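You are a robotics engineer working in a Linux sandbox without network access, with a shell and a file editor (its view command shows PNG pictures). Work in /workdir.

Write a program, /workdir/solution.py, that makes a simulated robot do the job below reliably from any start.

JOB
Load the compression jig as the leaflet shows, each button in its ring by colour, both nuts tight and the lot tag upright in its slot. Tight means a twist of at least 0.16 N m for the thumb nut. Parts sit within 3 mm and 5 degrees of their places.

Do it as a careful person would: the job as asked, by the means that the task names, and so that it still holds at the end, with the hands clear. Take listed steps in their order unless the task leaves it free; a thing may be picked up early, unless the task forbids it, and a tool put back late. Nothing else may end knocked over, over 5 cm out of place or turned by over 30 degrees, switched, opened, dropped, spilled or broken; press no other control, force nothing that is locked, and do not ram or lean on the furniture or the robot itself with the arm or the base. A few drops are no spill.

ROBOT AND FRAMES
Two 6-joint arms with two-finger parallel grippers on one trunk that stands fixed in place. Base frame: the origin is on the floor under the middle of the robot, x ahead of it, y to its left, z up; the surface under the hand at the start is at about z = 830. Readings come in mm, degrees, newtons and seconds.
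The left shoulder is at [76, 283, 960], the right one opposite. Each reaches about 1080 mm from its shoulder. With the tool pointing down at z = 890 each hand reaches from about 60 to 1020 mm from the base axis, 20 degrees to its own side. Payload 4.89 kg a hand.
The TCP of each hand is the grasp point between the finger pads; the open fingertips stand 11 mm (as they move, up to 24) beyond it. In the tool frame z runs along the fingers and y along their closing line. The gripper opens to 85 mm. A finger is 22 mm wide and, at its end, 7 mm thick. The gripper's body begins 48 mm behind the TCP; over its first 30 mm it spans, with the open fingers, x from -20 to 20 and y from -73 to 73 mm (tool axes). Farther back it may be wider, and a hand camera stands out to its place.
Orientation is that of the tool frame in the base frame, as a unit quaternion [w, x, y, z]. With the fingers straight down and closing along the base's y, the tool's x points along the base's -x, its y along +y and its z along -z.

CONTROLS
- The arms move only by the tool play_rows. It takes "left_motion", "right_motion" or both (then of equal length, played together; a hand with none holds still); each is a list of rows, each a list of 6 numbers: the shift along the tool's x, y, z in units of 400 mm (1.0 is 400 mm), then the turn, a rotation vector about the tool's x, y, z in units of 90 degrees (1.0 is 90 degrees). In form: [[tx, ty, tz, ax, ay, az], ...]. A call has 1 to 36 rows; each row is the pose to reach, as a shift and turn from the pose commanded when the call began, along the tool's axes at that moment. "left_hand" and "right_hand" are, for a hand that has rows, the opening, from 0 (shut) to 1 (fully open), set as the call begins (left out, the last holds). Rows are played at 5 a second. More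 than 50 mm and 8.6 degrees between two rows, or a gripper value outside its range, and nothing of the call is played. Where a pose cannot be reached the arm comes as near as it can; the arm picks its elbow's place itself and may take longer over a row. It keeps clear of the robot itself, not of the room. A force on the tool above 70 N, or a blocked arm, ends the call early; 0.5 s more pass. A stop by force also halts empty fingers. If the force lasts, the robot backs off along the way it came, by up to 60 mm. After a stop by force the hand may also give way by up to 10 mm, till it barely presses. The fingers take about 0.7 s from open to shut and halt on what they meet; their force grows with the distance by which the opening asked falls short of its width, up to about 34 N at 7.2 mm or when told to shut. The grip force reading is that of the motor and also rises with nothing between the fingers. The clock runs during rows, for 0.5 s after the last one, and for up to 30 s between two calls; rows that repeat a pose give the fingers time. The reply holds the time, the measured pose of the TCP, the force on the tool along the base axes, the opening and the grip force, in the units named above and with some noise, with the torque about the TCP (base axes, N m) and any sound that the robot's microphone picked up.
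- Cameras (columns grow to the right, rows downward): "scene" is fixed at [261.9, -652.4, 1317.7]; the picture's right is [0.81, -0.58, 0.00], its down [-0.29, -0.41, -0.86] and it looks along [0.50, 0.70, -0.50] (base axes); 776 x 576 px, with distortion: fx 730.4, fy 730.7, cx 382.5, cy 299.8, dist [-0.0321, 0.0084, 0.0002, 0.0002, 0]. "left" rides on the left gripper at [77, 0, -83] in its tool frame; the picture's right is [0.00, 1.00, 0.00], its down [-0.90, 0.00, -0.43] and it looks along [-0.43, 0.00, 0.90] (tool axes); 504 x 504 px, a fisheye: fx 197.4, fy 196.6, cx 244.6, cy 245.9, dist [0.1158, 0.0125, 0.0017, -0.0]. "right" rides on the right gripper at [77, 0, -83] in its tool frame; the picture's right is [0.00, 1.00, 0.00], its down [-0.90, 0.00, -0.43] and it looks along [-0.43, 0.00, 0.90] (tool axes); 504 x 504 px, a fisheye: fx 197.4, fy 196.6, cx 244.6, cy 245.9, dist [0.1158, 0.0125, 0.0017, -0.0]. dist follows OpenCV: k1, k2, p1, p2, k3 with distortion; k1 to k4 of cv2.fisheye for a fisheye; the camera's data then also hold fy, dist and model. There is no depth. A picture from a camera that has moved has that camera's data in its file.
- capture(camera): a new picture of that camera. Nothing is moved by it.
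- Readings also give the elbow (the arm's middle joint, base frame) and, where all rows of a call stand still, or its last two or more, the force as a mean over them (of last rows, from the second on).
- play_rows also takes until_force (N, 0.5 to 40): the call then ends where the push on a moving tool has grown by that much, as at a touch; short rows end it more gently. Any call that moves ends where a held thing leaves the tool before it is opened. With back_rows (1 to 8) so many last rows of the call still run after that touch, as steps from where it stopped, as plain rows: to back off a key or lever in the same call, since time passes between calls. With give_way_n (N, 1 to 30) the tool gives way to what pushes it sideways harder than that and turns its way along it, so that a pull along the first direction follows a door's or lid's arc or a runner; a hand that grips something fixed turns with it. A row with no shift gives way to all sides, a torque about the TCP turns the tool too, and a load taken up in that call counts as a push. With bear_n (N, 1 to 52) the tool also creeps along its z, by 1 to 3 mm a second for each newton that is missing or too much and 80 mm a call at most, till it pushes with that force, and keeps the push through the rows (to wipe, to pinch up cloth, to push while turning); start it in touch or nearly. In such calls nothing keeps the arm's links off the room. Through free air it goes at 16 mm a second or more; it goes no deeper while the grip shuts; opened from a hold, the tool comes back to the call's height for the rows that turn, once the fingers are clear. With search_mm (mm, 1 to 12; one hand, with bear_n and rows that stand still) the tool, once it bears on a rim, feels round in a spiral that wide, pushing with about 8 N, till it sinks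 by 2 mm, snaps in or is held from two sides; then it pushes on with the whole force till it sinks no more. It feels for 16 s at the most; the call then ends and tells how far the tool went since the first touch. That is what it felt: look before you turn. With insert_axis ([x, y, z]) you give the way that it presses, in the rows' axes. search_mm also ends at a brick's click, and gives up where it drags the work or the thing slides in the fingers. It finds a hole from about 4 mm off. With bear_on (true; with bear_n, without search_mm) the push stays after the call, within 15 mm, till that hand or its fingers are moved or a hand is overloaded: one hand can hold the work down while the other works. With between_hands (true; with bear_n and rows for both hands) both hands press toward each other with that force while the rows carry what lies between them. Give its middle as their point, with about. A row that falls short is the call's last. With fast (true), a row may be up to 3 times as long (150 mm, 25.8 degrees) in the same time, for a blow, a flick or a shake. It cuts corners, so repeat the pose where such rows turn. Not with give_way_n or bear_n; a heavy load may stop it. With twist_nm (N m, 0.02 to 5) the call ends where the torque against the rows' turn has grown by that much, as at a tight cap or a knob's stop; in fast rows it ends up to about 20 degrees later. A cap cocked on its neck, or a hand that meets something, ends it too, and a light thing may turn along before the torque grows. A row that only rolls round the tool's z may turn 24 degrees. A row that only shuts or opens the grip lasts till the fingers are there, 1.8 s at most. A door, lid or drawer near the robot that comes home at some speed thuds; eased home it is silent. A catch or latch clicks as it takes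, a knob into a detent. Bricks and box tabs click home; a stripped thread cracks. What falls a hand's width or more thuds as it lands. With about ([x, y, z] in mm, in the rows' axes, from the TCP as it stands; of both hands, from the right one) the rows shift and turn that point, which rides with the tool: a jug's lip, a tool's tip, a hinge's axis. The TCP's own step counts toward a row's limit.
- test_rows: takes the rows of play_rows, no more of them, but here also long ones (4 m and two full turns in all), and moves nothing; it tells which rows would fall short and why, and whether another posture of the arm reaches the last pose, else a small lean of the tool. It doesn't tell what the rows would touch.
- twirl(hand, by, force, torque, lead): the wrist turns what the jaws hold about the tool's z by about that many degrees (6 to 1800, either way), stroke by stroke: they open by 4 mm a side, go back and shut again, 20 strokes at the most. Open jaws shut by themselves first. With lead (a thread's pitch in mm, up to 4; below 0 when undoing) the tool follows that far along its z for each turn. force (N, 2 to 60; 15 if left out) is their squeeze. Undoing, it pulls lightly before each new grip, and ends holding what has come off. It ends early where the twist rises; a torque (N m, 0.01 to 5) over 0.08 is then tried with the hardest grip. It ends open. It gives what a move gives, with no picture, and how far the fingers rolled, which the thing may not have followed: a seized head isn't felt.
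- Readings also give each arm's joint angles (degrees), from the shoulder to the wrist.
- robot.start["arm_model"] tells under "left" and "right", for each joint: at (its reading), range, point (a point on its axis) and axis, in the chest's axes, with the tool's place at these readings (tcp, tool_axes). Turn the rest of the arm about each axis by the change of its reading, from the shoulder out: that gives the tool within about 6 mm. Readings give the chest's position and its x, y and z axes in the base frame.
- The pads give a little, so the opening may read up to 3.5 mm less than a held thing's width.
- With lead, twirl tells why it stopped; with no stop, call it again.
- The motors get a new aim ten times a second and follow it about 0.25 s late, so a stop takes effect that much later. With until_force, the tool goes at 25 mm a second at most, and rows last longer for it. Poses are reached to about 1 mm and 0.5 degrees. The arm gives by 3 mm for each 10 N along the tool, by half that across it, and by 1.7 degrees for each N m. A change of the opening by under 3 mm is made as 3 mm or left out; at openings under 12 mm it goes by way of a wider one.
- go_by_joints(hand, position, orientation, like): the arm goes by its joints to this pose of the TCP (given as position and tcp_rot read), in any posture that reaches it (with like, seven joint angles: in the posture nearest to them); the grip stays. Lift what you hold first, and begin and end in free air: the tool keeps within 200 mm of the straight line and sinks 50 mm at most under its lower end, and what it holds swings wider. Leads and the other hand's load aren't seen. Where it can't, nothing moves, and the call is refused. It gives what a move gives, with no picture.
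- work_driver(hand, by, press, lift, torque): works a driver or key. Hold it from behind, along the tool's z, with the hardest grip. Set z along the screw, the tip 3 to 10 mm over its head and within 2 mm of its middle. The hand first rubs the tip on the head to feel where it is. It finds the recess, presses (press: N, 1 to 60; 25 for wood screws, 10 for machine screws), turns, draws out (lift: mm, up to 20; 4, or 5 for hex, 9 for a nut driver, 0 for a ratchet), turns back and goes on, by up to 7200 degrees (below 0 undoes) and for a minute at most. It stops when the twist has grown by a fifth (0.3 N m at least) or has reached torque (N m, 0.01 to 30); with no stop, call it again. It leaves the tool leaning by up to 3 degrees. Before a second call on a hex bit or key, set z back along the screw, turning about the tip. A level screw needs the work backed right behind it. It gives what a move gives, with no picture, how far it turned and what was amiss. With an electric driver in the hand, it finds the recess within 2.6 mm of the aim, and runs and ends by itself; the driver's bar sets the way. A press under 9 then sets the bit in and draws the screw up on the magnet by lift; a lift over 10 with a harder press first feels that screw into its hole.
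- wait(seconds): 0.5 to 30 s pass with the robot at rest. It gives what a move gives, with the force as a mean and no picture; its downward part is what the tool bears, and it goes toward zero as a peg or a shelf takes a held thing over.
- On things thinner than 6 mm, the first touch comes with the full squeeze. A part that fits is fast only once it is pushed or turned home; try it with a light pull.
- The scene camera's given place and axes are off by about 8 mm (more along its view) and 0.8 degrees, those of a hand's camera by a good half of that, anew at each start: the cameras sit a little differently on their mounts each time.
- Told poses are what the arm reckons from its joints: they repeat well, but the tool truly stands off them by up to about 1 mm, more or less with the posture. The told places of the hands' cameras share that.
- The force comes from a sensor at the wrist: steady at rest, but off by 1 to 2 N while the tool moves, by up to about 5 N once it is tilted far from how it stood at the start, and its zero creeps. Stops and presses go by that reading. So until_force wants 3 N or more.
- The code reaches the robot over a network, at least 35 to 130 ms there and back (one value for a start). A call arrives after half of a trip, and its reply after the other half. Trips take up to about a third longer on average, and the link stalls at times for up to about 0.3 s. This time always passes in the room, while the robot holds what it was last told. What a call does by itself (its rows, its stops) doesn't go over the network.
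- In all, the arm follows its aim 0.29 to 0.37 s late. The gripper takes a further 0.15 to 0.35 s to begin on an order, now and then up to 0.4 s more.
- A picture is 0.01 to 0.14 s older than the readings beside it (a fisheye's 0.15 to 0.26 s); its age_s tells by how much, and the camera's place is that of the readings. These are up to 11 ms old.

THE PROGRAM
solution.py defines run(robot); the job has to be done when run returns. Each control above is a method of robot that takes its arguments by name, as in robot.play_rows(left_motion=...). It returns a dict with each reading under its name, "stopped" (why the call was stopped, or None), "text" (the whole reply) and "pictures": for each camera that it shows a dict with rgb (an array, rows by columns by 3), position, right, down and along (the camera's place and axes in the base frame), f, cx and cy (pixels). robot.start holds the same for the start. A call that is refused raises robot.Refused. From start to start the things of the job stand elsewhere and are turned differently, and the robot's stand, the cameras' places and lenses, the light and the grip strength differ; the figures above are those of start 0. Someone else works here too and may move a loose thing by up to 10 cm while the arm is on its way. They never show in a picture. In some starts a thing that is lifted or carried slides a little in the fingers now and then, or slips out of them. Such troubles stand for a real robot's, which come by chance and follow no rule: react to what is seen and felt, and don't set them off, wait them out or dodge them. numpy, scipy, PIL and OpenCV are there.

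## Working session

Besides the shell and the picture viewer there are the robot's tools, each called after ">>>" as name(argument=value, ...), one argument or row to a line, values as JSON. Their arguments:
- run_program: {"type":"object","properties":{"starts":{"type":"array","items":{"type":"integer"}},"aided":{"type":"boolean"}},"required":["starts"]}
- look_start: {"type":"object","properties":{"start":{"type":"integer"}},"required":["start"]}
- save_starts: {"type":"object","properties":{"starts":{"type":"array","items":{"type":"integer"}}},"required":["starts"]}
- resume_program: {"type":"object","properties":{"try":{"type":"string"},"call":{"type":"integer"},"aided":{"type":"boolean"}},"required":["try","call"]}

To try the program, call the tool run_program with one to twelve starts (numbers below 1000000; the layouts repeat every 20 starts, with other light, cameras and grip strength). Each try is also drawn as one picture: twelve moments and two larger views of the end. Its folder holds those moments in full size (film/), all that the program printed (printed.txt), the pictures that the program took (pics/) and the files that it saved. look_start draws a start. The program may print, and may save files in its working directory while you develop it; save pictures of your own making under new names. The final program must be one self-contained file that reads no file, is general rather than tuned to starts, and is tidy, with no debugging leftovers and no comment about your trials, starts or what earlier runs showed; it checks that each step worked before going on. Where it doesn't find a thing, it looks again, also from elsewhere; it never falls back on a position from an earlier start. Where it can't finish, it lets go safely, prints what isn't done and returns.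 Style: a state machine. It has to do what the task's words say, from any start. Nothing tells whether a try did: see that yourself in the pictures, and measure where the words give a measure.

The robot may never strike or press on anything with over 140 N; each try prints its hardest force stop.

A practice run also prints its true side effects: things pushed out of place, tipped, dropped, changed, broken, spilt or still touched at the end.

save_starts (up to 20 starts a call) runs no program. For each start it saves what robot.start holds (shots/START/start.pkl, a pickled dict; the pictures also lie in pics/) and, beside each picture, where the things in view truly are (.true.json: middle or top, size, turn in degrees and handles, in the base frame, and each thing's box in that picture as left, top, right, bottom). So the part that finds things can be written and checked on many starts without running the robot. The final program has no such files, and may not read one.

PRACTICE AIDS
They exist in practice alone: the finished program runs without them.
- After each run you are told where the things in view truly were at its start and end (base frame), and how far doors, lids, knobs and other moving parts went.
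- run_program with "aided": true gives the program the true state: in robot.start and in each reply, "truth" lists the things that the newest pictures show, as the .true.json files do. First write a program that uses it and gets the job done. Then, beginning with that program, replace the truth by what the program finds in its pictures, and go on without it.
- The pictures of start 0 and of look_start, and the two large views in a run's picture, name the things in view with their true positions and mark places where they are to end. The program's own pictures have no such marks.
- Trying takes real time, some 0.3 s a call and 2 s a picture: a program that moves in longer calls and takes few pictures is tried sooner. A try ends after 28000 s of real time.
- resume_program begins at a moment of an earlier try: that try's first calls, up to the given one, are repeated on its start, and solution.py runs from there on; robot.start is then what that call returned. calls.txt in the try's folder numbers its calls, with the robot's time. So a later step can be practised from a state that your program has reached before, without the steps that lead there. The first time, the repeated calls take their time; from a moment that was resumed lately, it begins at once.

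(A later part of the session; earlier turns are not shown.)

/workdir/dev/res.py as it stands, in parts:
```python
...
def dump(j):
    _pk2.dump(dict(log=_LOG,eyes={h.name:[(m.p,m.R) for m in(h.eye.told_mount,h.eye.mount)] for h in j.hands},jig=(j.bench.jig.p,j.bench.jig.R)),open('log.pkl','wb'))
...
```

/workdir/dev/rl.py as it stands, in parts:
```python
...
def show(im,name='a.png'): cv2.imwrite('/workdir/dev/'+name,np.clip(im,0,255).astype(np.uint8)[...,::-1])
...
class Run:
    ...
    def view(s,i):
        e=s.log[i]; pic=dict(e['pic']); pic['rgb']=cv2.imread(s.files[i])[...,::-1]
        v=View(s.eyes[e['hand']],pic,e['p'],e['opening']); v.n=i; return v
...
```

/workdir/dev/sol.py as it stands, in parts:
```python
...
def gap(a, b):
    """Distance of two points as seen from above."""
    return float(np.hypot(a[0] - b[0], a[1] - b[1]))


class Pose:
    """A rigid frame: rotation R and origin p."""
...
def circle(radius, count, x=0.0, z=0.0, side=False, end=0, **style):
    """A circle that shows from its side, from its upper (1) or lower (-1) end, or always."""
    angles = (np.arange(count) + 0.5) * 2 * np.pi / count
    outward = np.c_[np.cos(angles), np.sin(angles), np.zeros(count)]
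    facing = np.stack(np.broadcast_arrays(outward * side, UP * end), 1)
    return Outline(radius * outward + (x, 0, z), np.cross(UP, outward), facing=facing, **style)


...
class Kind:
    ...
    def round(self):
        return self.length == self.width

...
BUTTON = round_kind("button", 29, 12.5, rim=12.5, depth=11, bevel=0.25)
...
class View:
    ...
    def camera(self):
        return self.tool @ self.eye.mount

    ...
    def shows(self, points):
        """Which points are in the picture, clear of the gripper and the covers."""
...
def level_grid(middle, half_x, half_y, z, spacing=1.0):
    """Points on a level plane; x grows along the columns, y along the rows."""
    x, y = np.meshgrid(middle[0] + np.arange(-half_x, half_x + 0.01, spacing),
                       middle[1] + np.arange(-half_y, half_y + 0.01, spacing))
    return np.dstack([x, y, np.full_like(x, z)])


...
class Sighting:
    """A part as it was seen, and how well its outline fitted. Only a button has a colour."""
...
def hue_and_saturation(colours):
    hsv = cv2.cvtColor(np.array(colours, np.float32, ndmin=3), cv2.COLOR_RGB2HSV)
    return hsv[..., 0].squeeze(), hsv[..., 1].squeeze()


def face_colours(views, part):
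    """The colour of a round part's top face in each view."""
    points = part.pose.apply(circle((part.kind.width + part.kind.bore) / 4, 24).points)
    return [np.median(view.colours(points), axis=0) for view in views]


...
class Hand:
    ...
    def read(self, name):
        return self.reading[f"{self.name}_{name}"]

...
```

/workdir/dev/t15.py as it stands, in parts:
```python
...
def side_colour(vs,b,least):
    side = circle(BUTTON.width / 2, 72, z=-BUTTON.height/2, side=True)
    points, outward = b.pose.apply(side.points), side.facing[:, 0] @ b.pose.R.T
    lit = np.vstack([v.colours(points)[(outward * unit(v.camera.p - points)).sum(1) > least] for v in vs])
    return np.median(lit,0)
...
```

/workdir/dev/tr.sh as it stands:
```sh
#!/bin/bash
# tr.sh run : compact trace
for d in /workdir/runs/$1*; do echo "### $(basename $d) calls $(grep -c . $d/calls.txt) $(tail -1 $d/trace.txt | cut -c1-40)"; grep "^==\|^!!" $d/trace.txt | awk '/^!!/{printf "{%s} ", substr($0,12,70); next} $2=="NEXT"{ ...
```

>>> run_program(
  starts=[91,92,93,94,95,96,97,98],
  aided=true,
)

```text
start 91: the program ran to its end; ended at 1105 s after 343 calls; force stops 0; side effects: none; picture: runs/056_start91/film.png
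truly, at the start (base frame, mm): compression jig middle [626.0, 73.0, 865.0], turned -179.0 degrees; steel spacer middle [697.0, 362.0, 835.0], turned -23.0 degrees; steel spacer middle [707.0, 158.0, 835.0], turned -104.0 degrees; test button middle [699.0, 265.0, 836.0], turned 68.0 degrees; test button middle [567.0, 267.0, 844.0], turned 120.0 degrees; test button middle [530.0, 462.0, 836.0], turned -44.0 degrees; platen middle [567.0, -198.0, 850.0], turned -88.0 degrees; steel spacer middle [473.0, 330.0, 843.0], turned 14.0 degrees; steel spacer middle [385.0, 97.0, 835.0], turned -137.0 degrees; test button middle [567.0, 220.0, 844.0], turned -89.0 degrees; test button middle [623.0, 220.0, 844.0], turned -89.0 degrees; test button middle [624.0, 487.0, 836.0], turned -116.0 degrees; platen middle [655.0, -195.0, 850.0], turned -88.0 degrees; lot tag middle [668.0, -319.0, 859.0], turned 2.0 degrees; thumb nut middle [465.0, -268.0, 838.0], turned 34.0 degrees; thumb nut middle [676.0, -425.0, 838.0], turned 122.0 degrees
truly, at the end (base frame, mm): compression jig middle [626.0, 73.0, 865.0], turned -179.0 degrees; steel spacer middle [560.0, 72.0, 853.0], turned -43.0 degrees; test button middle [663.0, 73.0, 854.0], turned 30.0 degrees; test button middle [625.0, 73.0, 854.0], turned 170.0 degrees; test button middle [590.0, 72.0, 854.0], turned -43.0 degrees; platen middle [626.0, 73.0, 864.0], turned 1.0 degrees; steel spacer middle [560.0, 73.0, 873.0], turned 105.0 degrees; steel spacer middle [692.0, 74.0, 873.0], turned -177.0 degrees; test button middle [661.0, 74.0, 875.0], turned -89.0 degrees; test button middle [626.0, 73.0, 875.0], turned -89.0 degrees; test button middle [590.0, 73.0, 875.0], turned -85.0 degrees; platen middle [626.0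, 72.0, 885.0], turned 1.0 degrees; lot tag middle [688.0, 119.0, 869.0], turned 1.0 degrees; thumb nut middle [692.0, 74.0, 898.0], turned -6.0 degrees; thumb nut middle [560.0, 72.0, 898.0], turned 92.0 degrees; parts board middle [559.0, 285.0, 834.0], turned -89.0 degrees

start 92: the program ran to its end; ended at 1302 s after 414 calls; force stops 0; side effects: none; picture: runs/056_start92/film.png
truly, at the start (base frame, mm): compression jig middle [649.0, -2.0, 865.0], turned 88.0 degrees; steel spacer middle [503.0, 361.0, 835.0], turned 114.0 degrees; steel spacer middle [694.0, 358.0, 839.0], turned 155.0 degrees; test button middle [754.0, 240.0, 844.0], turned -90.0 degrees; test button middle [604.0, 235.0, 844.0], turned 162.0 degrees; test button middle [624.0, 422.0, 836.0], turned 142.0 degrees; platen middle [654.0, -230.0, 850.0], turned -90.0 degrees; steel spacer middle [636.0, 124.0, 839.0], turned -1.0 degrees; steel spacer middle [786.0, 76.0, 835.0], turned -127.0 degrees; test button middle [589.0, 160.0, 842.0], turned 50.0 degrees; test button middle [754.0, 175.0, 844.0], turned -90.0 degrees; test button middle [817.0, 369.0, 836.0], turned 168.0 degrees; platen middle [742.0, -230.0, 850.0], turned -90.0 degrees; lot tag middle [750.0, -355.0, 859.0], turned 0.0 degrees; thumb nut middle [536.0, -258.0, 838.0], turned 145.0 degrees; thumb nut middle [722.0, -447.0, 838.0], turned 162.0 degrees
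truly, at the end (base frame, mm): compression jig middle [649.0, -2.0, 865.0], turned 88.0 degrees; steel spacer middle [651.0, 64.0, 873.0], turned -43.0 degrees; platen middle [649.0, -2.0, 864.0], turned 88.0 degrees; steel spacer middle [647.0, -68.0, 873.0], turned 4.0 degrees; steel spacer middle [647.0, -68.0, 853.0], turned -47.0 degrees; test button middle [649.0, -38.0, 875.0], turned 87.0 degrees; test button middle [649.0, -2.0, 875.0], turned -2.0 degrees; test button middle [650.0, 35.0, 875.0], turned -153.0 degrees; platen middle [649.0, -2.0, 885.0], turned 88.0 degrees; lot tag middle [693.0, -65.0, 869.0], turned 88.0 degrees; thumb nut middle [647.0, -68.0, 898.0], turned 96.0 degrees; thumb nut middle [651.0, 64.0, 898.0], turned 152.0 degrees; parts board middle [690.0, -255.0, 840.0], turned -90.0 degrees; parts board middle [690.0, 240.0, 834.0], turned -90.0 degrees
spacer at -66 mm, 0 mm over the base: the part is not between the fingers

start 93: the program ran to its end; ended at 1228 s after 406 calls; force stops 0; side effects: none; picture: runs/056_start93/film.png
truly, at the start (base frame, mm): compression jig middle [662.0, -82.0, 865.0], turned -163.0 degrees; steel spacer middle [507.0, 271.0, 843.0], turned 66.0 degrees; steel spacer middle [511.0, -5.0, 835.0], turned -116.0 degrees; test button middle [619.0, 143.0, 844.0], turned 120.0 degrees; test button middle [525.0, 163.0, 844.0], turned -19.0 degrees; test button middle [602.0, 290.0, 844.0], turned -103.0 degrees; platen middle [604.0, -280.0, 850.0], turned -90.0 degrees; steel spacer middle [736.0, 102.0, 835.0], turned 15.0 degrees; steel spacer middle [545.0, 341.0, 843.0], turned 134.0 degrees; test button middle [514.0, -80.0, 836.0], turned -108.0 degrees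; test button middle [686.0, 36.0, 836.0], turned -89.0 degrees; test button middle [664.0, 264.0, 844.0], turned 75.0 degrees; platen middle [692.0, -280.0, 850.0], turned -90.0 degrees; lot tag middle [700.0, -405.0, 859.0], turned 0.0 degrees; thumb nut middle [577.0, -492.0, 838.0], turned -60.0 degrees; thumb nut middle [657.0, -454.0, 838.0], turned 58.0 degrees
truly, at the end (base frame, mm): compression jig middle [662.0, -82.0, 865.0], turned -163.0 degrees; steel spacer middle [599.0, -101.0, 873.0], turned 2.0 degrees; steel spacer middle [599.0, -101.0, 853.0], turned -140.0 degrees; test button middle [697.0, -72.0, 854.0], turned 117.0 degrees; test button middle [662.0, -82.0, 854.0], turned -53.0 degrees; test button middle [628.0, -93.0, 854.0], turned -97.0 degrees; platen middle [663.0, -82.0, 864.0], turned 17.0 degrees; steel spacer middle [726.0, -63.0, 873.0], turned 161.0 degrees; test button middle [697.0, -72.0, 875.0], turned -141.0 degrees; test button middle [663.0, -81.0, 875.0], turned -102.0 degrees; test button middle [628.0, -92.0, 875.0], turned 102.0 degrees; platen middle [662.0, -82.0, 885.0], turned 16.0 degrees; lot tag middle [708.0, -21.0, 869.0], turned 17.0 degrees; thumb nut middle [725.0, -63.0, 898.0], turned -54.0 degrees; thumb nut middle [599.0, -101.0, 898.0], turned 153.0 degrees; parts board middle [579.0, 229.0, 834.0], turned -103.0 degrees
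platen at +0 mm, 12 mm over the base: stopped in row 3 (right hand): the held thing left the tool; the commanded pose is now the measured one

start 94: the program ran to its end; ended at 1325 s after 417 calls; force stops 0; side effects: none; picture: runs/056_start94/film.png
truly, at the start (base frame, mm): compression jig middle [780.0, 0.0, 865.0], turned -90.0 degrees; steel spacer middle [871.0, 18.0, 835.0], turned -82.0 degrees; steel spacer middle [548.0, 80.0, 835.0], turned -80.0 degrees; test button middle [913.0, 242.0, 836.0], turned -167.0 degrees; test button middle [792.0, 229.0, 844.0], turned -89.0 degrees; test button middle [698.0, 391.0, 836.0], turned 9.0 degrees; platen middle [761.0, -239.0, 850.0], turned -89.0 degrees; steel spacer middle [592.0, 104.0, 835.0], turned -45.0 degrees; steel spacer middle [864.0, -50.0, 835.0], turned 102.0 degrees; test button middle [771.0, 123.0, 844.0], turned -79.0 degrees; test button middle [860.0, 202.0, 844.0], turned 23.0 degrees; test button middle [925.0, 346.0, 836.0], turned 25.0 degrees; platen middle [849.0, -237.0, 850.0], turned -89.0 degrees; lot tag middle [860.0, -362.0, 859.0], turned 1.0 degrees; thumb nut middle [595.0, -139.0, 838.0], turned -3.0 degrees; thumb nut middle [712.0, -364.0, 846.0], turned -111.0 degrees
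truly, at the end (base frame, mm): compression jig middle [780.0, 0.0, 865.0], turned -90.0 degrees; steel spacer middle [779.0, -66.0, 853.0], turned -172.0 degrees; steel spacer middle [780.0, -66.0, 873.0], turned -31.0 degrees; platen middle [781.0, 0.0, 864.0], turned -90.0 degrees; steel spacer middle [779.0, 66.0, 853.0], turned -175.0 degrees; steel spacer middle [780.0, 66.0, 873.0], turned -159.0 degrees; test button middle [780.0, 36.0, 875.0], turned 37.0 degrees; test button middle [781.0, 0.0, 875.0], turned -67.0 degrees; platen middle [780.0, 1.0, 885.0], turned -90.0 degrees; lot tag middle [734.0, 62.0, 869.0], turned -90.0 degrees; thumb nut middle [780.0, -66.0, 898.0], turned -58.0 degrees; thumb nut middle [780.0, 66.0, 898.0], turned -21.0 degrees
spacer at +66 mm, 0 mm over the base: stopped in row 3 (right hand): the held thing left the tool; the commanded pose is now the measured one

start 95: the program ran to its end; ended at 1135 s after 358 calls; force stops 0; side effects: none; picture: runs/056_start95/film.png
truly, at the start (base frame, mm): compression jig middle [630.0, -50.0, 865.0], turned -90.0 degrees; steel spacer middle [577.0, 203.0, 843.0], turned -176.0 degrees; steel spacer middle [461.0, 239.0, 835.0], turned -14.0 degrees; test button middle [743.0, 209.0, 844.0], turned -110.0 degrees; test button middle [638.0, 200.0, 844.0], turned 127.0 degrees; test button middle [666.0, 274.0, 844.0], turned -135.0 degrees; platen middle [634.0, -288.0, 850.0], turned -94.0 degrees; steel spacer middle [760.0, -19.0, 835.0], turned 89.0 degrees; steel spacer middle [414.0, -78.0, 835.0], turned -1.0 degrees; test button middle [667.0, 134.0, 844.0], turned -86.0 degrees; test button middle [736.0, 64.0, 836.0], turned -25.0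 degrees; test button middle [779.0, 302.0, 836.0], turned 92.0 degrees; platen middle [722.0, -295.0, 850.0], turned -94.0 degrees; lot tag middle [720.0, -420.0, 859.0], turned -4.0 degrees; thumb nut middle [407.0, -300.0, 838.0], turned 73.0 degrees; thumb nut middle [648.0, -447.0, 842.0], turned 94.0 degrees
truly, at the end (base frame, mm): compression jig middle [630.0, -50.0, 865.0], turned -90.0 degrees; steel spacer middle [630.0, -116.0, 873.0], turned -67.0 degrees; steel spacer middle [630.0, -116.0, 853.0], turned -104.0 degrees; test button middle [629.0, -50.0, 854.0], turned 7.0 degrees; test button middle [631.0, -86.0, 854.0], turned 75.0 degrees; platen middle [630.0, -50.0, 864.0], turned 90.0 degrees; steel spacer middle [629.0, 16.0, 853.0], turned -1.0 degrees; steel spacer middle [630.0, 16.0, 873.0], turned 39.0 degrees; test button middle [630.0, -14.0, 875.0], turned 4.0 degrees; test button middle [631.0, -50.0, 875.0], turned 175.0 degrees; test button middle [630.0, -86.0, 875.0], turned 42.0 degrees; platen middle [630.0, -50.0, 885.0], turned 90.0 degrees; lot tag middle [584.0, 12.0, 869.0], turned -90.0 degrees; thumb nut middle [630.0, 16.0, 898.0], turned 33.0 degrees; thumb nut middle [630.0, -116.0, 898.0], turned -20.0 degrees; parts board middle [668.0, -315.0, 840.0], turned -94.0 degrees

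start 96: the program ran to its end; ended at 1172 s after 371 calls; force stops 0; side effects: none; picture: runs/056_start96/film.png
truly, at the start (base frame, mm): compression jig middle [680.0, 100.0, 865.0], turned -90.0 degrees; steel spacer middle [658.0, 224.0, 839.0], turned 38.0 degrees; steel spacer middle [684.0, 512.0, 835.0], turned -94.0 degrees; test button middle [760.0, 326.0, 844.0], turned -146.0 degrees; test button middle [663.0, 353.0, 844.0], turned 109.0 degrees; test button middle [618.0, 457.0, 841.0], turned 103.0 degrees; platen middle [664.0, -116.0, 850.0], turned -89.0 degrees; steel spacer middle [543.0, 442.0, 835.0], turned -95.0 degrees; steel spacer middle [818.0, 527.0, 835.0], turned -32.0 degrees; test button middle [697.0, 294.0, 844.0], turned 105.0 degrees; test button middle [754.0, 275.0, 844.0], turned -90.0 degrees; test button middle [776.0, 418.0, 844.0], turned 5.0 degrees; platen middle [752.0, -115.0, 850.0], turned -89.0 degrees; lot tag middle [762.0, -240.0, 859.0], turned 1.0 degrees; thumb nut middle [685.0, -359.0, 838.0], turned 37.0 degrees; thumb nut middle [753.0, -331.0, 838.0], turned -95.0 degrees
truly, at the end (base frame, mm): compression jig middle [680.0, 100.0, 865.0], turned -90.0 degrees; steel spacer middle [680.0, 34.0, 873.0], turned -165.0 degrees; steel spacer middle [680.0, 166.0, 853.0], turned -154.0 degrees; platen middle [681.0, 100.0, 885.0], turned 90.0 degrees; steel spacer middle [680.0, 33.0, 853.0], turned 144.0 degrees; steel spacer middle [681.0, 166.0, 873.0], turned 78.0 degrees; test button middle [681.0, 136.0, 875.0], turned -175.0 degrees; test button middle [681.0, 99.0, 875.0], turned -11.0 degrees; test button middle [680.0, 64.0, 875.0], turned 25.0 degrees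; platen middle [681.0, 100.0, 864.0], turned 90.0 degrees; lot tag middle [634.0, 163.0, 869.0], turned -90.0 degrees; thumb nut middle [680.0, 166.0, 898.0], turned 27.0 degrees; thumb nut middle [680.0, 34.0, 898.0], turned -115.0 degrees; parts board middle [690.0, 340.0, 834.0], turned -90.0 degrees; parts board middle [700.0, -141.0, 840.0], turned -89.0 degrees

start 97: the program ran to its end; ended at 1244 s after 404 calls; force stops 0; side effects: none; picture: runs/056_start97/film.png
truly, at the start (base frame, mm): compression jig middle [688.0, 70.0, 865.0], turned 172.0 degrees; steel spacer middle [737.0, 458.0, 835.0], turned -154.0 degrees; steel spacer middle [558.0, 427.0, 835.0], turned 161.0 degrees; test button middle [837.0, 330.0, 836.0], turned -163.0 degrees; test button middle [727.0, 294.0, 844.0], turned -18.0 degrees; test button middle [605.0, 442.0, 836.0], turned 89.0 degrees; platen middle [580.0, -171.0, 850.0], turned -114.0 degrees; steel spacer middle [550.0, 169.0, 835.0], turned 145.0 degrees; steel spacer middle [796.0, 174.0, 835.0], turned -70.0 degrees; test button middle [698.0, 225.0, 844.0], turned -90.0 degrees; test button middle [745.0, 173.0, 842.0], turned 2.0 degrees; test button middle [743.0, 373.0, 844.0], turned 4.0 degrees; platen middle [660.0, -208.0, 850.0], turned -114.0 degrees; lot tag middle [616.0, -325.0, 859.0], turned -24.0 degrees; thumb nut middle [484.0, -223.0, 842.0], turned -18.0 degrees; thumb nut middle [639.0, -431.0, 838.0], turned -7.0 degrees
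truly, at the end (base frame, mm): compression jig middle [688.0, 70.0, 865.0], turned 172.0 degrees; steel spacer middle [754.0, 61.0, 873.0], turned -177.0 degrees; platen middle [688.0, 70.0, 885.0], turned 172.0 degrees; steel spacer middle [622.0, 80.0, 873.0], turned 96.0 degrees; test button middle [724.0, 65.0, 875.0], turned -98.0 degrees; test button middle [688.0, 70.0, 875.0], turned -129.0 degrees; test button middle [652.0, 76.0, 875.0], turned 85.0 degrees; platen middle [689.0, 70.0, 864.0], turned 172.0 degrees; lot tag middle [755.0, 106.0, 869.0], turned -8.0 degrees; thumb nut middle [623.0, 80.0, 898.0], turned 49.0 degrees; thumb nut middle [753.0, 61.0, 898.0], turned -16.0 degrees; parts board middle [603.0, -209.0, 840.0], turned -114.0 degrees; parts board middle [690.0, 290.0, 834.0], turned -90.0 degrees
spacer at +66 mm, 20 mm over the base: the part is not between the fingers

start 98: the program ran to its end; ended at 1214 s after 357 calls; force stops 0; side effects: none; picture: runs/056_start98/film.png
truly, at the start (base frame, mm): compression jig middle [670.0, -4.0, 865.0], turned 116.0 degrees; steel spacer middle [564.0, 392.0, 843.0], turned 82.0 degrees; steel spacer middle [772.0, 340.0, 835.0], turned 8.0 degrees; test button middle [681.0, 294.0, 844.0], turned -85.0 degrees; test button middle [625.0, 303.0, 844.0], turned 172.0 degrees; test button middle [619.0, 354.0, 844.0], turned -85.0 degrees; platen middle [604.0, -230.0, 850.0], turned -90.0 degrees; steel spacer middle [599.0, 240.0, 843.0], turned 109.0 degrees; steel spacer middle [520.0, 76.0, 835.0], turned 115.0 degrees; test button middle [605.0, 183.0, 844.0], turned 31.0 degrees; test button middle [731.0, 200.0, 841.0], turned 32.0 degrees;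 test button middle [760.0, 253.0, 836.0], turned -175.0 degrees; platen middle [692.0, -230.0, 850.0], turned -90.0 degrees; lot tag middle [700.0, -355.0, 859.0], turned 0.0 degrees; thumb nut middle [480.0, -424.0, 838.0], turned -41.0 degrees; thumb nut middle [625.0, -451.0, 838.0], turned -124.0 degrees
truly, at the end (base frame, mm): compression jig middle [670.0, -4.0, 865.0], turned 116.0 degrees; steel spacer middle [641.0, 56.0, 853.0], turned 9.0 degrees; platen middle [670.0, -4.0, 864.0], turned -64.0 degrees; steel spacer middle [699.0, -63.0, 873.0], turned 44.0 degrees; steel spacer middle [641.0, 56.0, 873.0], turned 20.0 degrees; test button middle [686.0, -36.0, 875.0], turned -32.0 degrees; test button middle [670.0, -4.0, 875.0], turned -11.0 degrees; test button middle [654.0, 28.0, 875.0], turned 121.0 degrees; platen middle [670.0, -4.0, 885.0], turned -64.0 degrees; lot tag middle [738.0, -39.0, 869.0], turned -64.0 degrees; thumb nut middle [641.0, 55.0, 898.0], turned -81.0 degrees; thumb nut middle [699.0, -63.0, 898.0], turned -144.0 degrees; parts board middle [617.0, 289.0, 834.0], turned -85.0 degrees; parts board middle [640.0, -255.0, 840.0], turned -90.0 degrees
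```

```bash
cd /workdir; dev/tr.sh 056
```

```text
### 056_start91 calls 343 END cpu 81
Sur | Fin Pic Car Fit | Fin Pic Car Fit | ok | ok | ok | ok | Fin Pic Car Fit | Fin Pic Car Fit | ok | ok | ok | ok | ok | ok | ok | Fin 
### 056_start92 calls 414 END cpu 99
Sur | Fin Pic {the part is not between the fingers} Rec Sea | Fin Pic Car Fit | Fin Pic Car Fit | ok | ok | ok | ok | Fin Pic Set Fin Pic Car Fit | Fin Pic Set Fin Pic Car Fit | Fin Pic Set ok | ok | ok | ok | ok | ok | ok | Fin 
### 056_start93 calls 406 END cpu 187
Sur | Fin Pic Car Fit | Fin Pic Car Fit | ok | Fin Sea | ok | ok | Fin Pic {stopped in row 3 (right hand): the held thing left the tool; the comma} Rec Sea | ok | Fin Pic Car Fit | Fin Pic Car Fit | ok | ok | ok | ok | ok | ok | ok | Fin 
### 056_start94 calls 417 END cpu 170
Sur | Fin Pic Car Fit | Fin Pic {stopped in row 3 (right hand): the held thing left the tool; the comma} Rec Sea | Fin Pic Car Fit | ok | Fin Fin ok | ok | ok | Fin Pic Car Fit | Fin Pic Car Fit | ok | ok | ok | Fin Sea | Fin ok | ok | ok | ok | Fin 
### 056_start95 calls 358 END cpu 76
Sur | Fin Pic Car Fit | Fin Pic Car Fit | ok | ok | ok | ok | Fin Pic Car Fit | Fin Pic Car Fit | ok | ok | ok | ok | ok | Fin Pic Set ok | ok | Fin 
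### 056_start96 calls 371 END cpu 67
Sur | Fin Pic Car Fit | Fin Pic Car Fit | ok | ok | Fin Pic Set ok | ok | Fin Pic Car Fit | Fin Pic Set Fin Pic Car Fit | ok | ok | ok | ok | ok | ok | ok | Fin 
### 056_start97 calls 404 END cpu 84
Sur | Fin Pic Car Fit | Fin Pic Car Fit | ok | ok | ok | ok | Fin Pic Car Fit | Fin Pic {the part is not between the fingers} Rec Sea | Fin Fin Pic Car Fit | ok | Fin Pic Set ok | ok | ok | ok | Fin Pic Set ok | ok | Fin 
### 056_start98 calls 357 END cpu 76
Sur | Fin Pic Car Fit | Fin Pic Car Fit | ok | ok | ok | ok | Fin Pic Car Fit | Fin Pic Car Fit | ok | Fin Pic Set ok | ok | ok | ok | ok | ok | Fin 
```

View /workdir/runs/056_start94/film.png

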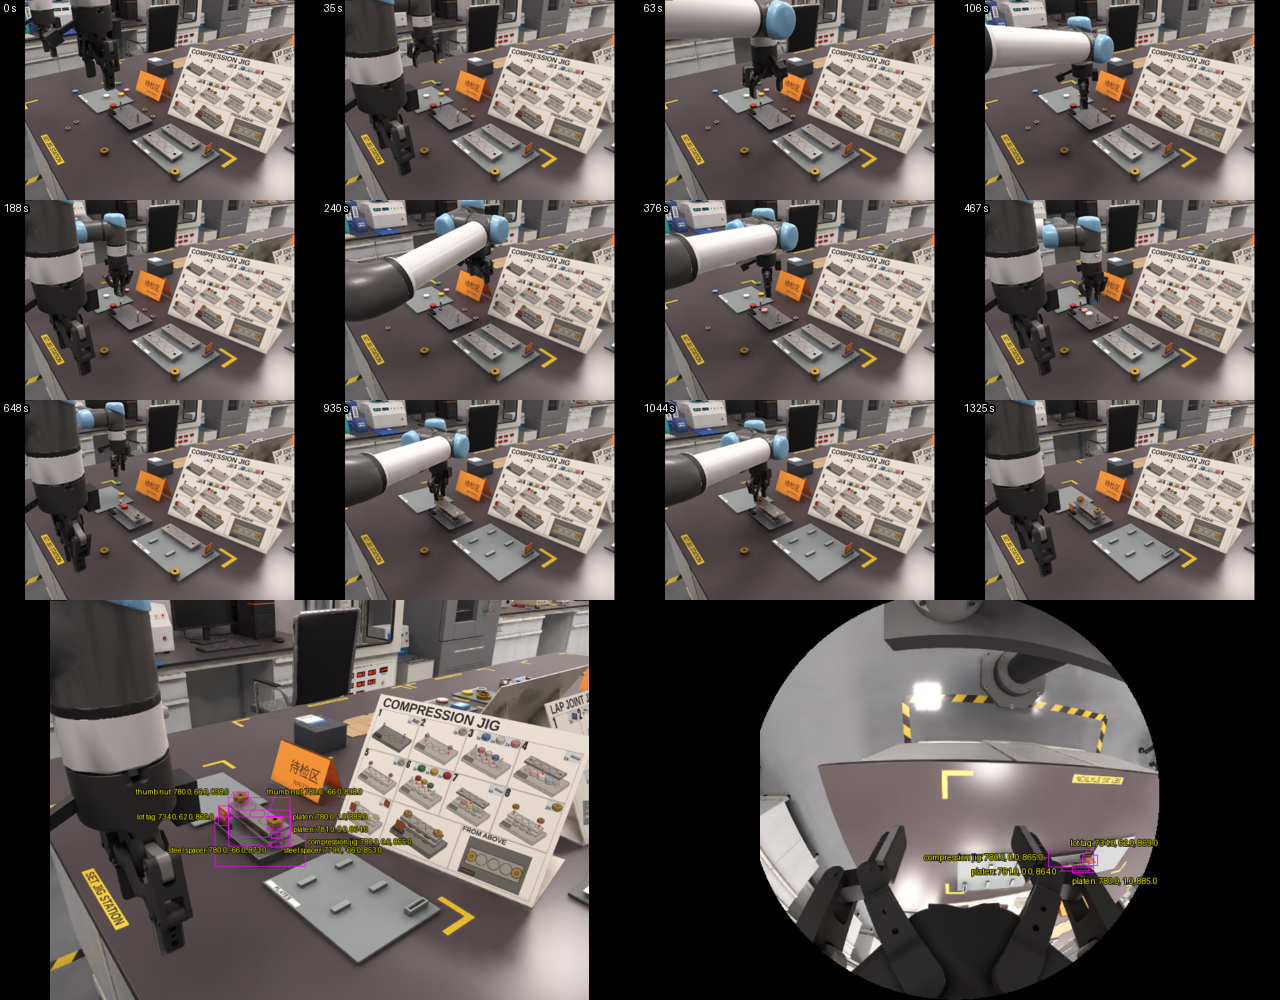

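```bash
cd /workdir && for s in 93 94; do echo "#### $s"; grep -v "play_\|twirl" runs/056_start$s/trace.txt | awk '/== SURVEY/{p=1} /== NEXT/{p=0} p' | cut -c1-110; done; grep -v "play_\|twirl" runs/056_start93/trace.txt | grep -A18 "SEARCH \[white" | cut -c1-110 | grep "==\|white\|identify";  grep -v "play_\|twirl" runs/056_start94/trace.txt | grep -B1 -A12 "SEARCH \[platen" | cut -c1-110; grep -v "play_\|twirl" runs/056_start94/trace.txt | grep -A1 "FIND \[white"
```

```text
#### 93
== SURVEY [None] view 0 cpu 0
  jig [662.2 -82.1 848. ] -163.60
  stock platen  [ 692.6 -279.8  849.6] tilt 0 yaw -89.9 s 0.96
  stock platen  [ 604.4 -279.8  850.2] tilt 0 yaw -90.0 s 0.96
  stock button yellow [686.5  35.8 836.3] tilt 0 yaw 6.1 s 0.84
  stock button red [514.5 -80.  836.1] tilt 0 yaw -0.0 s 0.76
  stock thumb nut  [ 577.3 -491.7  840.6] tilt 0 yaw 7.7 s 0.76
  stock thumb nut  [ 657.2 -453.3  840.7] tilt 0 yaw 10.0 s 0.75
  stock spacer  [736.7 101.5 834.5] tilt 0 yaw -2.0 s 0.73
  stock spacer  [510.9  -5.5 834.3] tilt 0 yaw -0.0 s 0.72
  stock button blue [602.5 290.  843.9] tilt 0 yaw -0.0 s 0.71
  stock button pink [619.7 143.  843.7] tilt 0 yaw -2.2 s 0.69
  stock button blue [525.5 162.8 843.9] tilt 0 yaw 4.1 s 0.65
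  stock spacer  [545.8 340.6 842.2] tilt 0 yaw -2.0 s 0.59
  stock spacer  [507.3 271.1 842.4] tilt 0 yaw -0.8 s 0.59
  stock lot tag  [ 700.6 -404.9  872.1] tilt 0 yaw -0.1 s 0.56
  stock button green [664.5 264.3 844.3] tilt 0 yaw 2.6 s 0.53
  stock spacer  [ 692.2 -350.1  859.6] tilt 16 yaw -1.5 s 0.22
  stock spacer  [ 692.3 -209.6  864.7] tilt 57 yaw 0.1 s 0.20
  stock spacer  [ 600.9 -350.7  845.5] tilt 54 yaw 19.6 s 0.20
  stock spacer  [721.8 -18.9 854.5] tilt 31 yaw -3.7 s 0.20
#### 94
== SURVEY [None] view 0 cpu 0
  jig [780.1   0.8 848. ] -89.95
  stock platen  [ 848.4 -237.   849.1] tilt 0 yaw -88.7 s 1.00
  stock platen  [ 760.5 -239.1  848.9] tilt 0 yaw 91.3 s 0.97
  stock button pink [912.8 242.7 836.1] tilt 0 yaw -3.5 s 0.85
  stock spacer  [591.7 104.  834. ] tilt 0 yaw -2.8 s 0.82
  stock button white [791.7 228.9 844. ] tilt 0 yaw -21.3 s 0.80
  stock spacer  [864.3 -50.1 834.3] tilt 0 yaw 0.0 s 0.79
  stock spacer  [870.8  18.7 834.3] tilt 0 yaw -1.5 s 0.79
  stock button red [771.1 123.7 844. ] tilt 0 yaw 0.9 s 0.77
  stock thumb nut  [ 711.2 -364.2  848.4] tilt 0 yaw 2.0 s 0.77
  stock button green [924.3 346.4 835.9] tilt 0 yaw 1.4 s 0.76
  stock button blue [697.4 391.1 836.1] tilt 0 yaw -0.0 s 0.75
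  stock thumb nut  [ 595.2 -138.9  840.4] tilt 0 yaw -0.3 s 0.75
  stock lot tag  [ 859.1 -361.5  872.3] tilt 0 yaw 1.1 s 0.74
  stock button yellow [859.3 201.7 843.7] tilt 0 yaw -1.8 s 0.73
  stock spacer  [548.   79.3 834.4] tilt 0 yaw 1.9 s 0.57
  stock spacer  [ 849.5 -168.4  843.6] tilt 33 yaw 3.4 s 0.23
== SEARCH [white button at +0 mm, 0 mm over the base] view 37 cpu 69
  stock button white [526.  162.5 843.8] tilt 0 yaw 10.4 s 0.69
== NEXT [white button at +0 mm, 0 mm over the base] view 53 cpu 147
  part button green [925.  346.9 836.2] tilt 0 yaw 0.3 s 0.75
== SEARCH [platen at +0 mm, 33 mm over the base] view 96 cpu 136
  jig [780.2   0.5 848. ] -89.94
  stock thumb nut  [ 711.2 -364.2  848.4] tilt 0 yaw 2.0 s 0.77
  stock lot tag  [ 859.1 -361.5  872.3] tilt 0 yaw 1.1 s 0.74
  stock spacer  [ 849.5 -168.4  843.6] tilt 33 yaw 3.4 s 0.23
  stock button white [ 848.2 -198.8  860.8] tilt 30 yaw -4.4 s 0.41
  stock lot tag  [ 991.6 -210.5  872.5] tilt 0 yaw 84.6 s 0.36
  stock spacer  [ 764.1 -169.2  861.2] tilt 30 yaw -0.9 s 0.20
  stock platen  [ 848.3 -237.5  848.7] tilt 0 yaw -88.7 s 0.98
  stock thumb nut  [ 595.3 -138.9  840.7] tilt 0 yaw 2.5 s 0.61
  stock spacer  [699.  249.6 840. ] tilt 90 yaw 173.8 s 0.23
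== NEXT [platen at +0 mm, 33 mm over the base] view 101 cpu 166
== FIND [platen at +0 mm, 33 mm over the base] view 101 cpu 166
== FIND [white button at +0 mm, 0 mm over the base] view 52 cpu 130
    identify_round -> None
== FIND [white button at +0 mm, 0 mm over the base] view 56 cpu 130
    identify_round -> button pink [779.6  36.4 853.8] tilt 0 yaw -3.3 s 0.58
== FIND [white button at +0 mm, 0 mm over the base] view 60 cpu 131
    identify_round -> button white [792. 229. 844.] tilt 0 yaw 0.1 s 0.77
```

```bash
cd /workdir/dev && cat t15.py | head -50
```

```text
from rl import *
import warnings; warnings.simplefilter('ignore')
from collections import defaultdict
res=pickle.load(open('colours.pkl','rb'))
def side_colour(vs,b,least):
    side = circle(BUTTON.width / 2, 72, z=-BUTTON.height/2, side=True)
    points, outward = b.pose.apply(side.points), side.facing[:, 0] @ b.pose.R.T
    lit = np.vstack([v.colours(points)[(outward * unit(v.camera.p - points)).sum(1) > least] for v in vs])
    return np.median(lit,0)
ros=lambda c: np.log(c[0]*c[2]/c[1]**2)/2
S=defaultdict(list); last=None; wrong=0; n=0
for d,idx,p,R,col,want,k in res:
    if d!=last:
        r=Run(d); last=d
        sv=[r.view(i) for i,e in enumerate(r.log) if e['state']=='survey' and e['p'][2]>1030]
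    b=Sighting(BUTTON,Pose(p,R),1)
    sets=[('close',[r.view(i) for i in idx])]
    if k>=0:
        sh=[v for v in sv if v.shows(level_grid(p,14,14,p[2],14)).all()]; sh.sort(key=lambda v:gap(v.camera.p,p))
        sets.append(('survey',sh[:2]+[v for v in sh[2:3] if gap(v.camera.p,p)<220]))
    for name,vs in sets:
        f=min(face_colours(vs,b),key=np.max); s=side_colour(vs,b,0.2)
        h,sat=most_saturated([f,s])
        S[name,want].append((wrap(h-60)+60,sat,ros(f),ros(s),max(ros(f),ros(s))))
        n+=1
        if button_colour(vs,b)!=want: wrong+=1; print('wrong',d[-11:],name,want,button_colour(vs,b))
for k in sorted(S):
    a=np.array(S[k]); print(k,len(a),'min',np.nanmin(a,0),'max',np.nanmax(a,0),'nan',np.isnan(a).any(1).sum())
print(wrong,n)
```

```bash
cd /workdir/dev && grep -l "colours.pkl" *.py; cat $(grep -l "dump.*colours.pkl" *.py | head -1)
```

```text
t13.py
t14.py
t15.py
"""collect colour features of buttons in close looks and survey views"""
from rl import *
import multiprocessing as mp, warnings
warnings.simplefilter('ignore')
NAMES='pink white blue red yellow green'.split()
def work(d):
    try: r=Run(d)
    except Exception as e: return []
    T=r.truth0(); B=[t for t in T if 'button' in t['name']]
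    P=pickle.load(open('order.pkl','rb')) if os.path.exists('order.pkl') else None
    out=[]
    i=0; L=r.log
    while i<len(L):
        e=L[i]
        if e['state']=='find':
            j=i
            while j<len(L) and L[j]['state']=='find' and gap(L[j]['p'],e['p'])<4 and j-i<4: j+=1
            vs=[r.view(k) for k in range(i,j)]
            near=[(k,t) for k,t in enumerate(B) if gap(t['centre'],e['p'])<8]
            if len(vs)>=2 and (near or (r.start==80 and gap(e['p'],(584,64))<6)):
                s=identify_round(vs,np.r_[e['p'][:2],840],lambda kind,p:resting_poses(kind,p,[BENCH,TRAY]),(BUTTON,),12)
                if s and s.kind is BUTTON:
                    step=leaflet()[e['step']]
                    out.append((d,list(range(i,j)),s.pose.p,s.pose.R,s.colour,step.colour,near[0][0] if near else -1))
            i=j
        else: i+=1
    return out
if __name__=='__main__':
    ds=[d for d in sorted(glob.glob('/workdir/runs/0*')) if os.path.exists(d+'/log.pkl') and os.path.basename(d)[:3] in('018','021','039','042','045')]
    with mp.Pool(8) as p: res=sum(p.map(work,ds),[])
    pickle.dump(res,open('colours.pkl','wb'))
    from collections import Counter
    print(len(res),Counter((x[4],x[5]) for x in res))
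```

```bash
cd /workdir/dev && sed -i "s/in('018','021','039','042','045')/in('018','021','039','042','045','046','055','056')/; s/mp.Pool(8)/mp.Pool(2)/" $(grep -l "dump.*colours.pkl" *.py | head -1) && timeout 500 python $(grep -l "dump.*colours.pkl" *.py | head -1) && timeout 300 python t15.py
```

```text
276 Counter({('pink', 'pink'): 58, ('white', 'white'): 45, ('blue', 'blue'): 44, ('red', 'red'): 43, ('yellow', 'yellow'): 43, ('green', 'green'): 43})
('close', 'blue') 44 min [202.59   0.37  -0.12  -0.11  -0.1 ] max [214.53   0.6   -0.04  -0.    -0.  ] nan 0
('close', 'green') 43 min [109.33   0.32  -0.45  -0.42  -0.41] max [157.2    0.48  -0.33  -0.27  -0.27] nan 0
('close', 'pink') 58 min [-68.95   0.17   0.04   0.16   0.16] max [3.74 0.39 0.25 0.29 0.29] nan 0
('close', 'red') 43 min [1.38 0.53 0.33 0.22 0.33] max [6.95 0.7  0.41 0.46 0.46] nan 0
('close', 'white') 45 min [-114.42    0.01   -0.04   -0.05   -0.04] max [207.13   0.22   0.02   0.02   0.02] nan 0
('close', 'yellow') 43 min [38.39  0.57 -0.43 -0.42 -0.42] max [57.54  0.74 -0.29 -0.22 -0.22] nan 0
('survey', 'blue') 44 min [199.78   0.3   -0.14  -0.11  -0.11] max [212.84   0.59  -0.04  -0.    -0.  ] nan 0
('survey', 'green') 43 min [110.13   0.3   -0.42  -0.48  -0.4 ] max [168.25   0.47  -0.31  -0.2   -0.2 ] nan 0
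('survey', 'pink') 48 min [-76.29   0.17  -0.     0.12   0.12] max [4.5  0.4  0.21 0.28 0.28] nan 0
('survey', 'red') 43 min [-1.09  0.5   0.18  0.23  0.28] max [8.12 0.73 0.41 0.49 0.49] nan 0
('survey', 'white') 45 min [-119.29    0.01   -0.05   -0.05   -0.05] max [221.22   0.22   0.01   0.01   0.01] nan 0
('survey', 'yellow') 43 min [38.1   0.47 -0.45 -0.43 -0.37] max [56.16  0.76 -0.06 -0.17 -0.06] nan 0
0 542
```

```bash
cd /workdir/dev && cat > t16.py <<'EOF'
exec(open('t15.py').read().split('S=defaultdict')[0])
S=defaultdict(list)
for d,idx,p,R,col,want,k in res:
    if want not in('white','blue','green'): continue
    r=Run(d); b=Sighting(BUTTON,Pose(p,R),1); vs=[r.view(i) for i in idx]
    f=min(face_colours(vs,b),key=np.max); s=side_colour(vs,b,0.2)
    hf,sf=hue_and_saturation(f); hs,ss=hue_and_saturation(s)
    S[want].append((max(sf,ss),d[-11:],'face',f.round(),'%.0f %.2f'%(hf,sf),'side',s.round(),'%.0f %.2f'%(hs,ss)))
for k,v in S.items():
    v.sort(key=lambda x:x[0]); print(k)
    for x in (v[-10:] if k=='white' else v[:5]): print('  ',*x[1:])
EOF
python t16.py
```

```text
white
   045_start70 face [239. 252. 255.] 191 0.06 side [143. 157. 162.] 196 0.12
   021_start40 face [249. 245. 234.] 44 0.06 side [151. 146. 132.] 43 0.13
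   056_start95 face [230. 220. 210.] 31 0.09 side [125. 116. 108.] 29 0.13
   056_start91 face [211. 197. 186.] 25 0.12 side [104.  96.  89.] 25 0.14
   055_start68 face [241. 224. 209.] 28 0.13 side [139. 128. 117.] 29 0.16
   042_start56 face [230. 214. 197.] 31 0.14 side [116. 108.  98.] 33 0.16
   039_start56 face [230. 214. 196.] 32 0.15 side [117. 109.  98.] 35 0.16
   046_start68 face [235. 218. 205.] 26 0.13 side [129. 119. 108.] 31 0.17
   042_start45 face [250. 238. 215.] 40 0.14 side [132. 122. 105.] 38 0.21
   056_start93 face [201. 231. 248.] 201 0.19 side [115. 137. 147.] 199 0.22
blue
   042_start45 face [126. 172. 200.] 203 0.37 side [61. 78. 91.] 205 0.33
   021_start40 face [131. 179. 209.] 203 0.38 side [ 80. 102. 117.] 203 0.32
   055_start87 face [168. 233. 255.] 195 0.34 side [103. 136. 165.] 208 0.38
   046_start65 face [164. 222. 255.] 202 0.35 side [ 79. 105. 127.] 208 0.38
   018_start25 face [176. 238. 255.] 192 0.31 side [ 80. 105. 129.] 209 0.38
green
   042_start58 face [117. 173. 132.] 136 0.32 side [53. 76. 57.] 130 0.30
   055_start68 face [ 91. 136.  96.] 127 0.33 side [58. 77. 57.] 117 0.26
   039_start49 face [119. 180. 133.] 134 0.34 side [60. 81. 62.] 125 0.26
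   046_start65 face [124. 189. 137.] 131 0.34 side [66. 97. 70.] 127 0.32
   018_start25 face [136. 207. 150.] 132 0.35 side [62. 95. 67.] 129 0.35
```

```bash
cd /workdir/dev && cat > t17.py <<'EOF'
exec(open('t15.py').read().split('S=defaultdict')[0])
S=defaultdict(list); last=None
for d,idx,p,R,col,want,k in res:
    if d!=last:
        r=Run(d); last=d
        sv=[r.view(i) for i,e in enumerate(r.log) if e['state']=='survey' and e['p'][2]>1030]
    b=Sighting(BUTTON,Pose(p,R),1)
    sets=[('close',[r.view(i) for i in idx])]
    if k>=0:
        sh=[v for v in sv if v.shows(level_grid(p,14,14,p[2],14)).all()]; sh.sort(key=lambda v:gap(v.camera.p,p))
        sets.append(('survey',sh[:2]+[v for v in sh[2:3] if gap(v.camera.p,p)<220]))
    for name,vs in sets:
        f=min(face_colours(vs,b),key=np.max); s=side_colour(vs,b,0.2)
        S[name,want].append((f,s))
pickle.dump(S,open('cols2.pkl','wb'))
im=np.full((700,1100,3),255,np.uint8)
C=dict(pink=(255,0,255),white=(0,0,0),blue=(0,0,255),red=(255,0,0),yellow=(200,160,0),green=(0,160,0))
xy=lambda c:(int(450+450*np.log(c[0]/c[1])),int(250-300*np.log(c[2]/c[1])))
for g in np.arange(-1,1.5,0.2):
    cv2.line(im,(int(450+450*g),0),(int(450+450*g),700),(225,225,225)); cv2.putText(im,'%.1f'%g,(int(450+450*g),690),0,.4,(0,0,0))
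    cv2.line(im,(0,int(250+300*g)),(1100,int(250+300*g)),(225,225,225)); cv2.putText(im,'%.1f'%-g,(3,int(250+300*g)),0,.4,(0,0,0))
for (name,want),v in S.items():
    for f,s in v:
        c=max((f,s),key=lambda c:hue_and_saturation(c)[1])
        cv2.circle(im,xy(c),3,C[want],-1 if name=='close' else 1)
show(im)
EOF
python t17.py
```

```text
(no output)
```

View /workdir/dev/a.png

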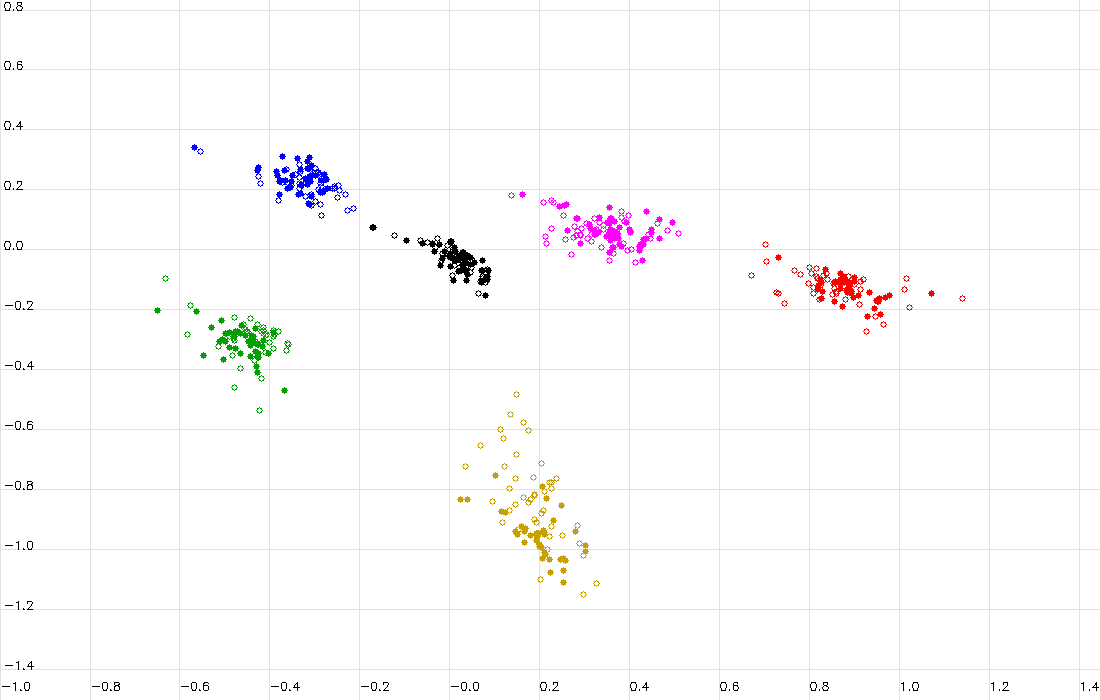

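```bash
cd /workdir/dev && cat > t18.py <<'EOF'
exec(open('t15.py').read().split('S=defaultdict')[0])
lc=lambda c:np.log(np.array([c[0],c[2]])/c[1])
S=defaultdict(list); last=None
for d,idx,p,R,col,want,k in res:
    if d!=last:
        r=Run(d); last=d
        sv=[r.view(i) for i,e in enumerate(r.log) if e['state']=='survey' and e['p'][2]>1030]
    b=Sighting(BUTTON,Pose(p,R),1)
    sets=[('close',[r.view(i) for i in idx])]
    if k>=0:
        sh=[v for v in sv if v.shows(level_grid(p,14,14,p[2],14)).all()]; sh.sort(key=lambda v:gap(v.camera.p,p))
        sets.append(('survey',sh[:2]+[v for v in sh[2:3] if gap(v.camera.p,p)<220]))
    for name,vs in sets:
        f=min(face_colours(vs,b),key=np.max); s=side_colour(vs,b,0.2)
        c=max((f,s),key=lambda c:hue_and_saturation(c)[1])
        body=np.mean([v.image[430:480,200:290].mean((0,1)) for v in vs],0)
        def grey(v):
            px=v.image[::4,::4].reshape(-1,3); px=px[(px.max(1)<250)&(px.min(1)>20)]
            return np.median(np.log(px[:,[0,2]]/px[:,1:2]),0)
        S[name,want].append(np.r_[lc(c),lc(body),np.mean([grey(v) for v in vs],0),body.mean()])
pickle.dump(S,open('cols3.pkl','wb'))
for k in sorted(S):
    a=np.array(S[k]); print(k,'raw',a[:,:2].mean(0),a[:,:2].std(0),'body',(a[:,:2]-a[:,2:4]).mean(0),(a[:,:2]-a[:,2:4]).std(0),'grey',(a[:,:2]-a[:,4:6]).mean(0),(a[:,:2]-a[:,4:6]).std(0),a[:,6].min().round())
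EOF
python t18.py
```

```text
('close', 'blue') raw [-0.33  0.24] [0.05 0.04] body [-0.38  0.24] [0.04 0.03] grey [-0.4   0.22] [0.03 0.02] 18.0
('close', 'green') raw [-0.46 -0.31] [0.05 0.05] body [-0.51 -0.3 ] [0.03 0.03] grey [-0.53 -0.32] [0.02 0.03] 18.0
('close', 'pink') raw [0.36 0.06] [0.06 0.04] body [0.32 0.07] [0.04 0.02] grey [0.3  0.05] [0.04 0.01] 16.0
('close', 'red') raw [ 0.89 -0.13] [0.06 0.04] body [ 0.84 -0.12] [0.04 0.01] grey [ 0.82 -0.14] [0.04 0.01] 17.0
('close', 'white') raw [ 0.02 -0.04] [0.05 0.04] body [-0.03 -0.04] [0.02 0.02] grey [-0.05 -0.05] [0.01 0.01] 16.0
('close', 'yellow') raw [ 0.2  -0.95] [0.06 0.07] body [ 0.15 -0.95] [0.04 0.07] grey [ 0.13 -0.96] [0.04 0.07] 16.0
('survey', 'blue') raw [-0.31  0.21] [0.06 0.04] body [-0.36  0.22] [0.04 0.03] grey [-0.37  0.2 ] [0.04 0.03] 18.0
('survey', 'green') raw [-0.44 -0.3 ] [0.06 0.07] body [-0.49 -0.29] [0.03 0.05] grey [-0.5  -0.31] [0.03 0.05] 19.0
('survey', 'pink') raw [0.33 0.06] [0.08 0.05] body [0.27 0.07] [0.06 0.01] grey [0.27 0.05] [0.06 0.01] 19.0
('survey', 'red') raw [ 0.85 -0.12] [0.09 0.05] body [ 0.79 -0.11] [0.08 0.03] grey [ 0.8  -0.13] [0.08 0.03] 19.0
('survey', 'white') raw [ 0.01 -0.03] [0.05 0.05] body [-0.04 -0.02] [0.02 0.02] grey [-0.04 -0.04] [0.01 0.02] 19.0
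('survey', 'yellow') raw [ 0.18 -0.82] [0.06 0.15] body [ 0.11 -0.8 ] [0.04 0.14] grey [ 0.13 -0.83] [0.04 0.14] 19.0
```

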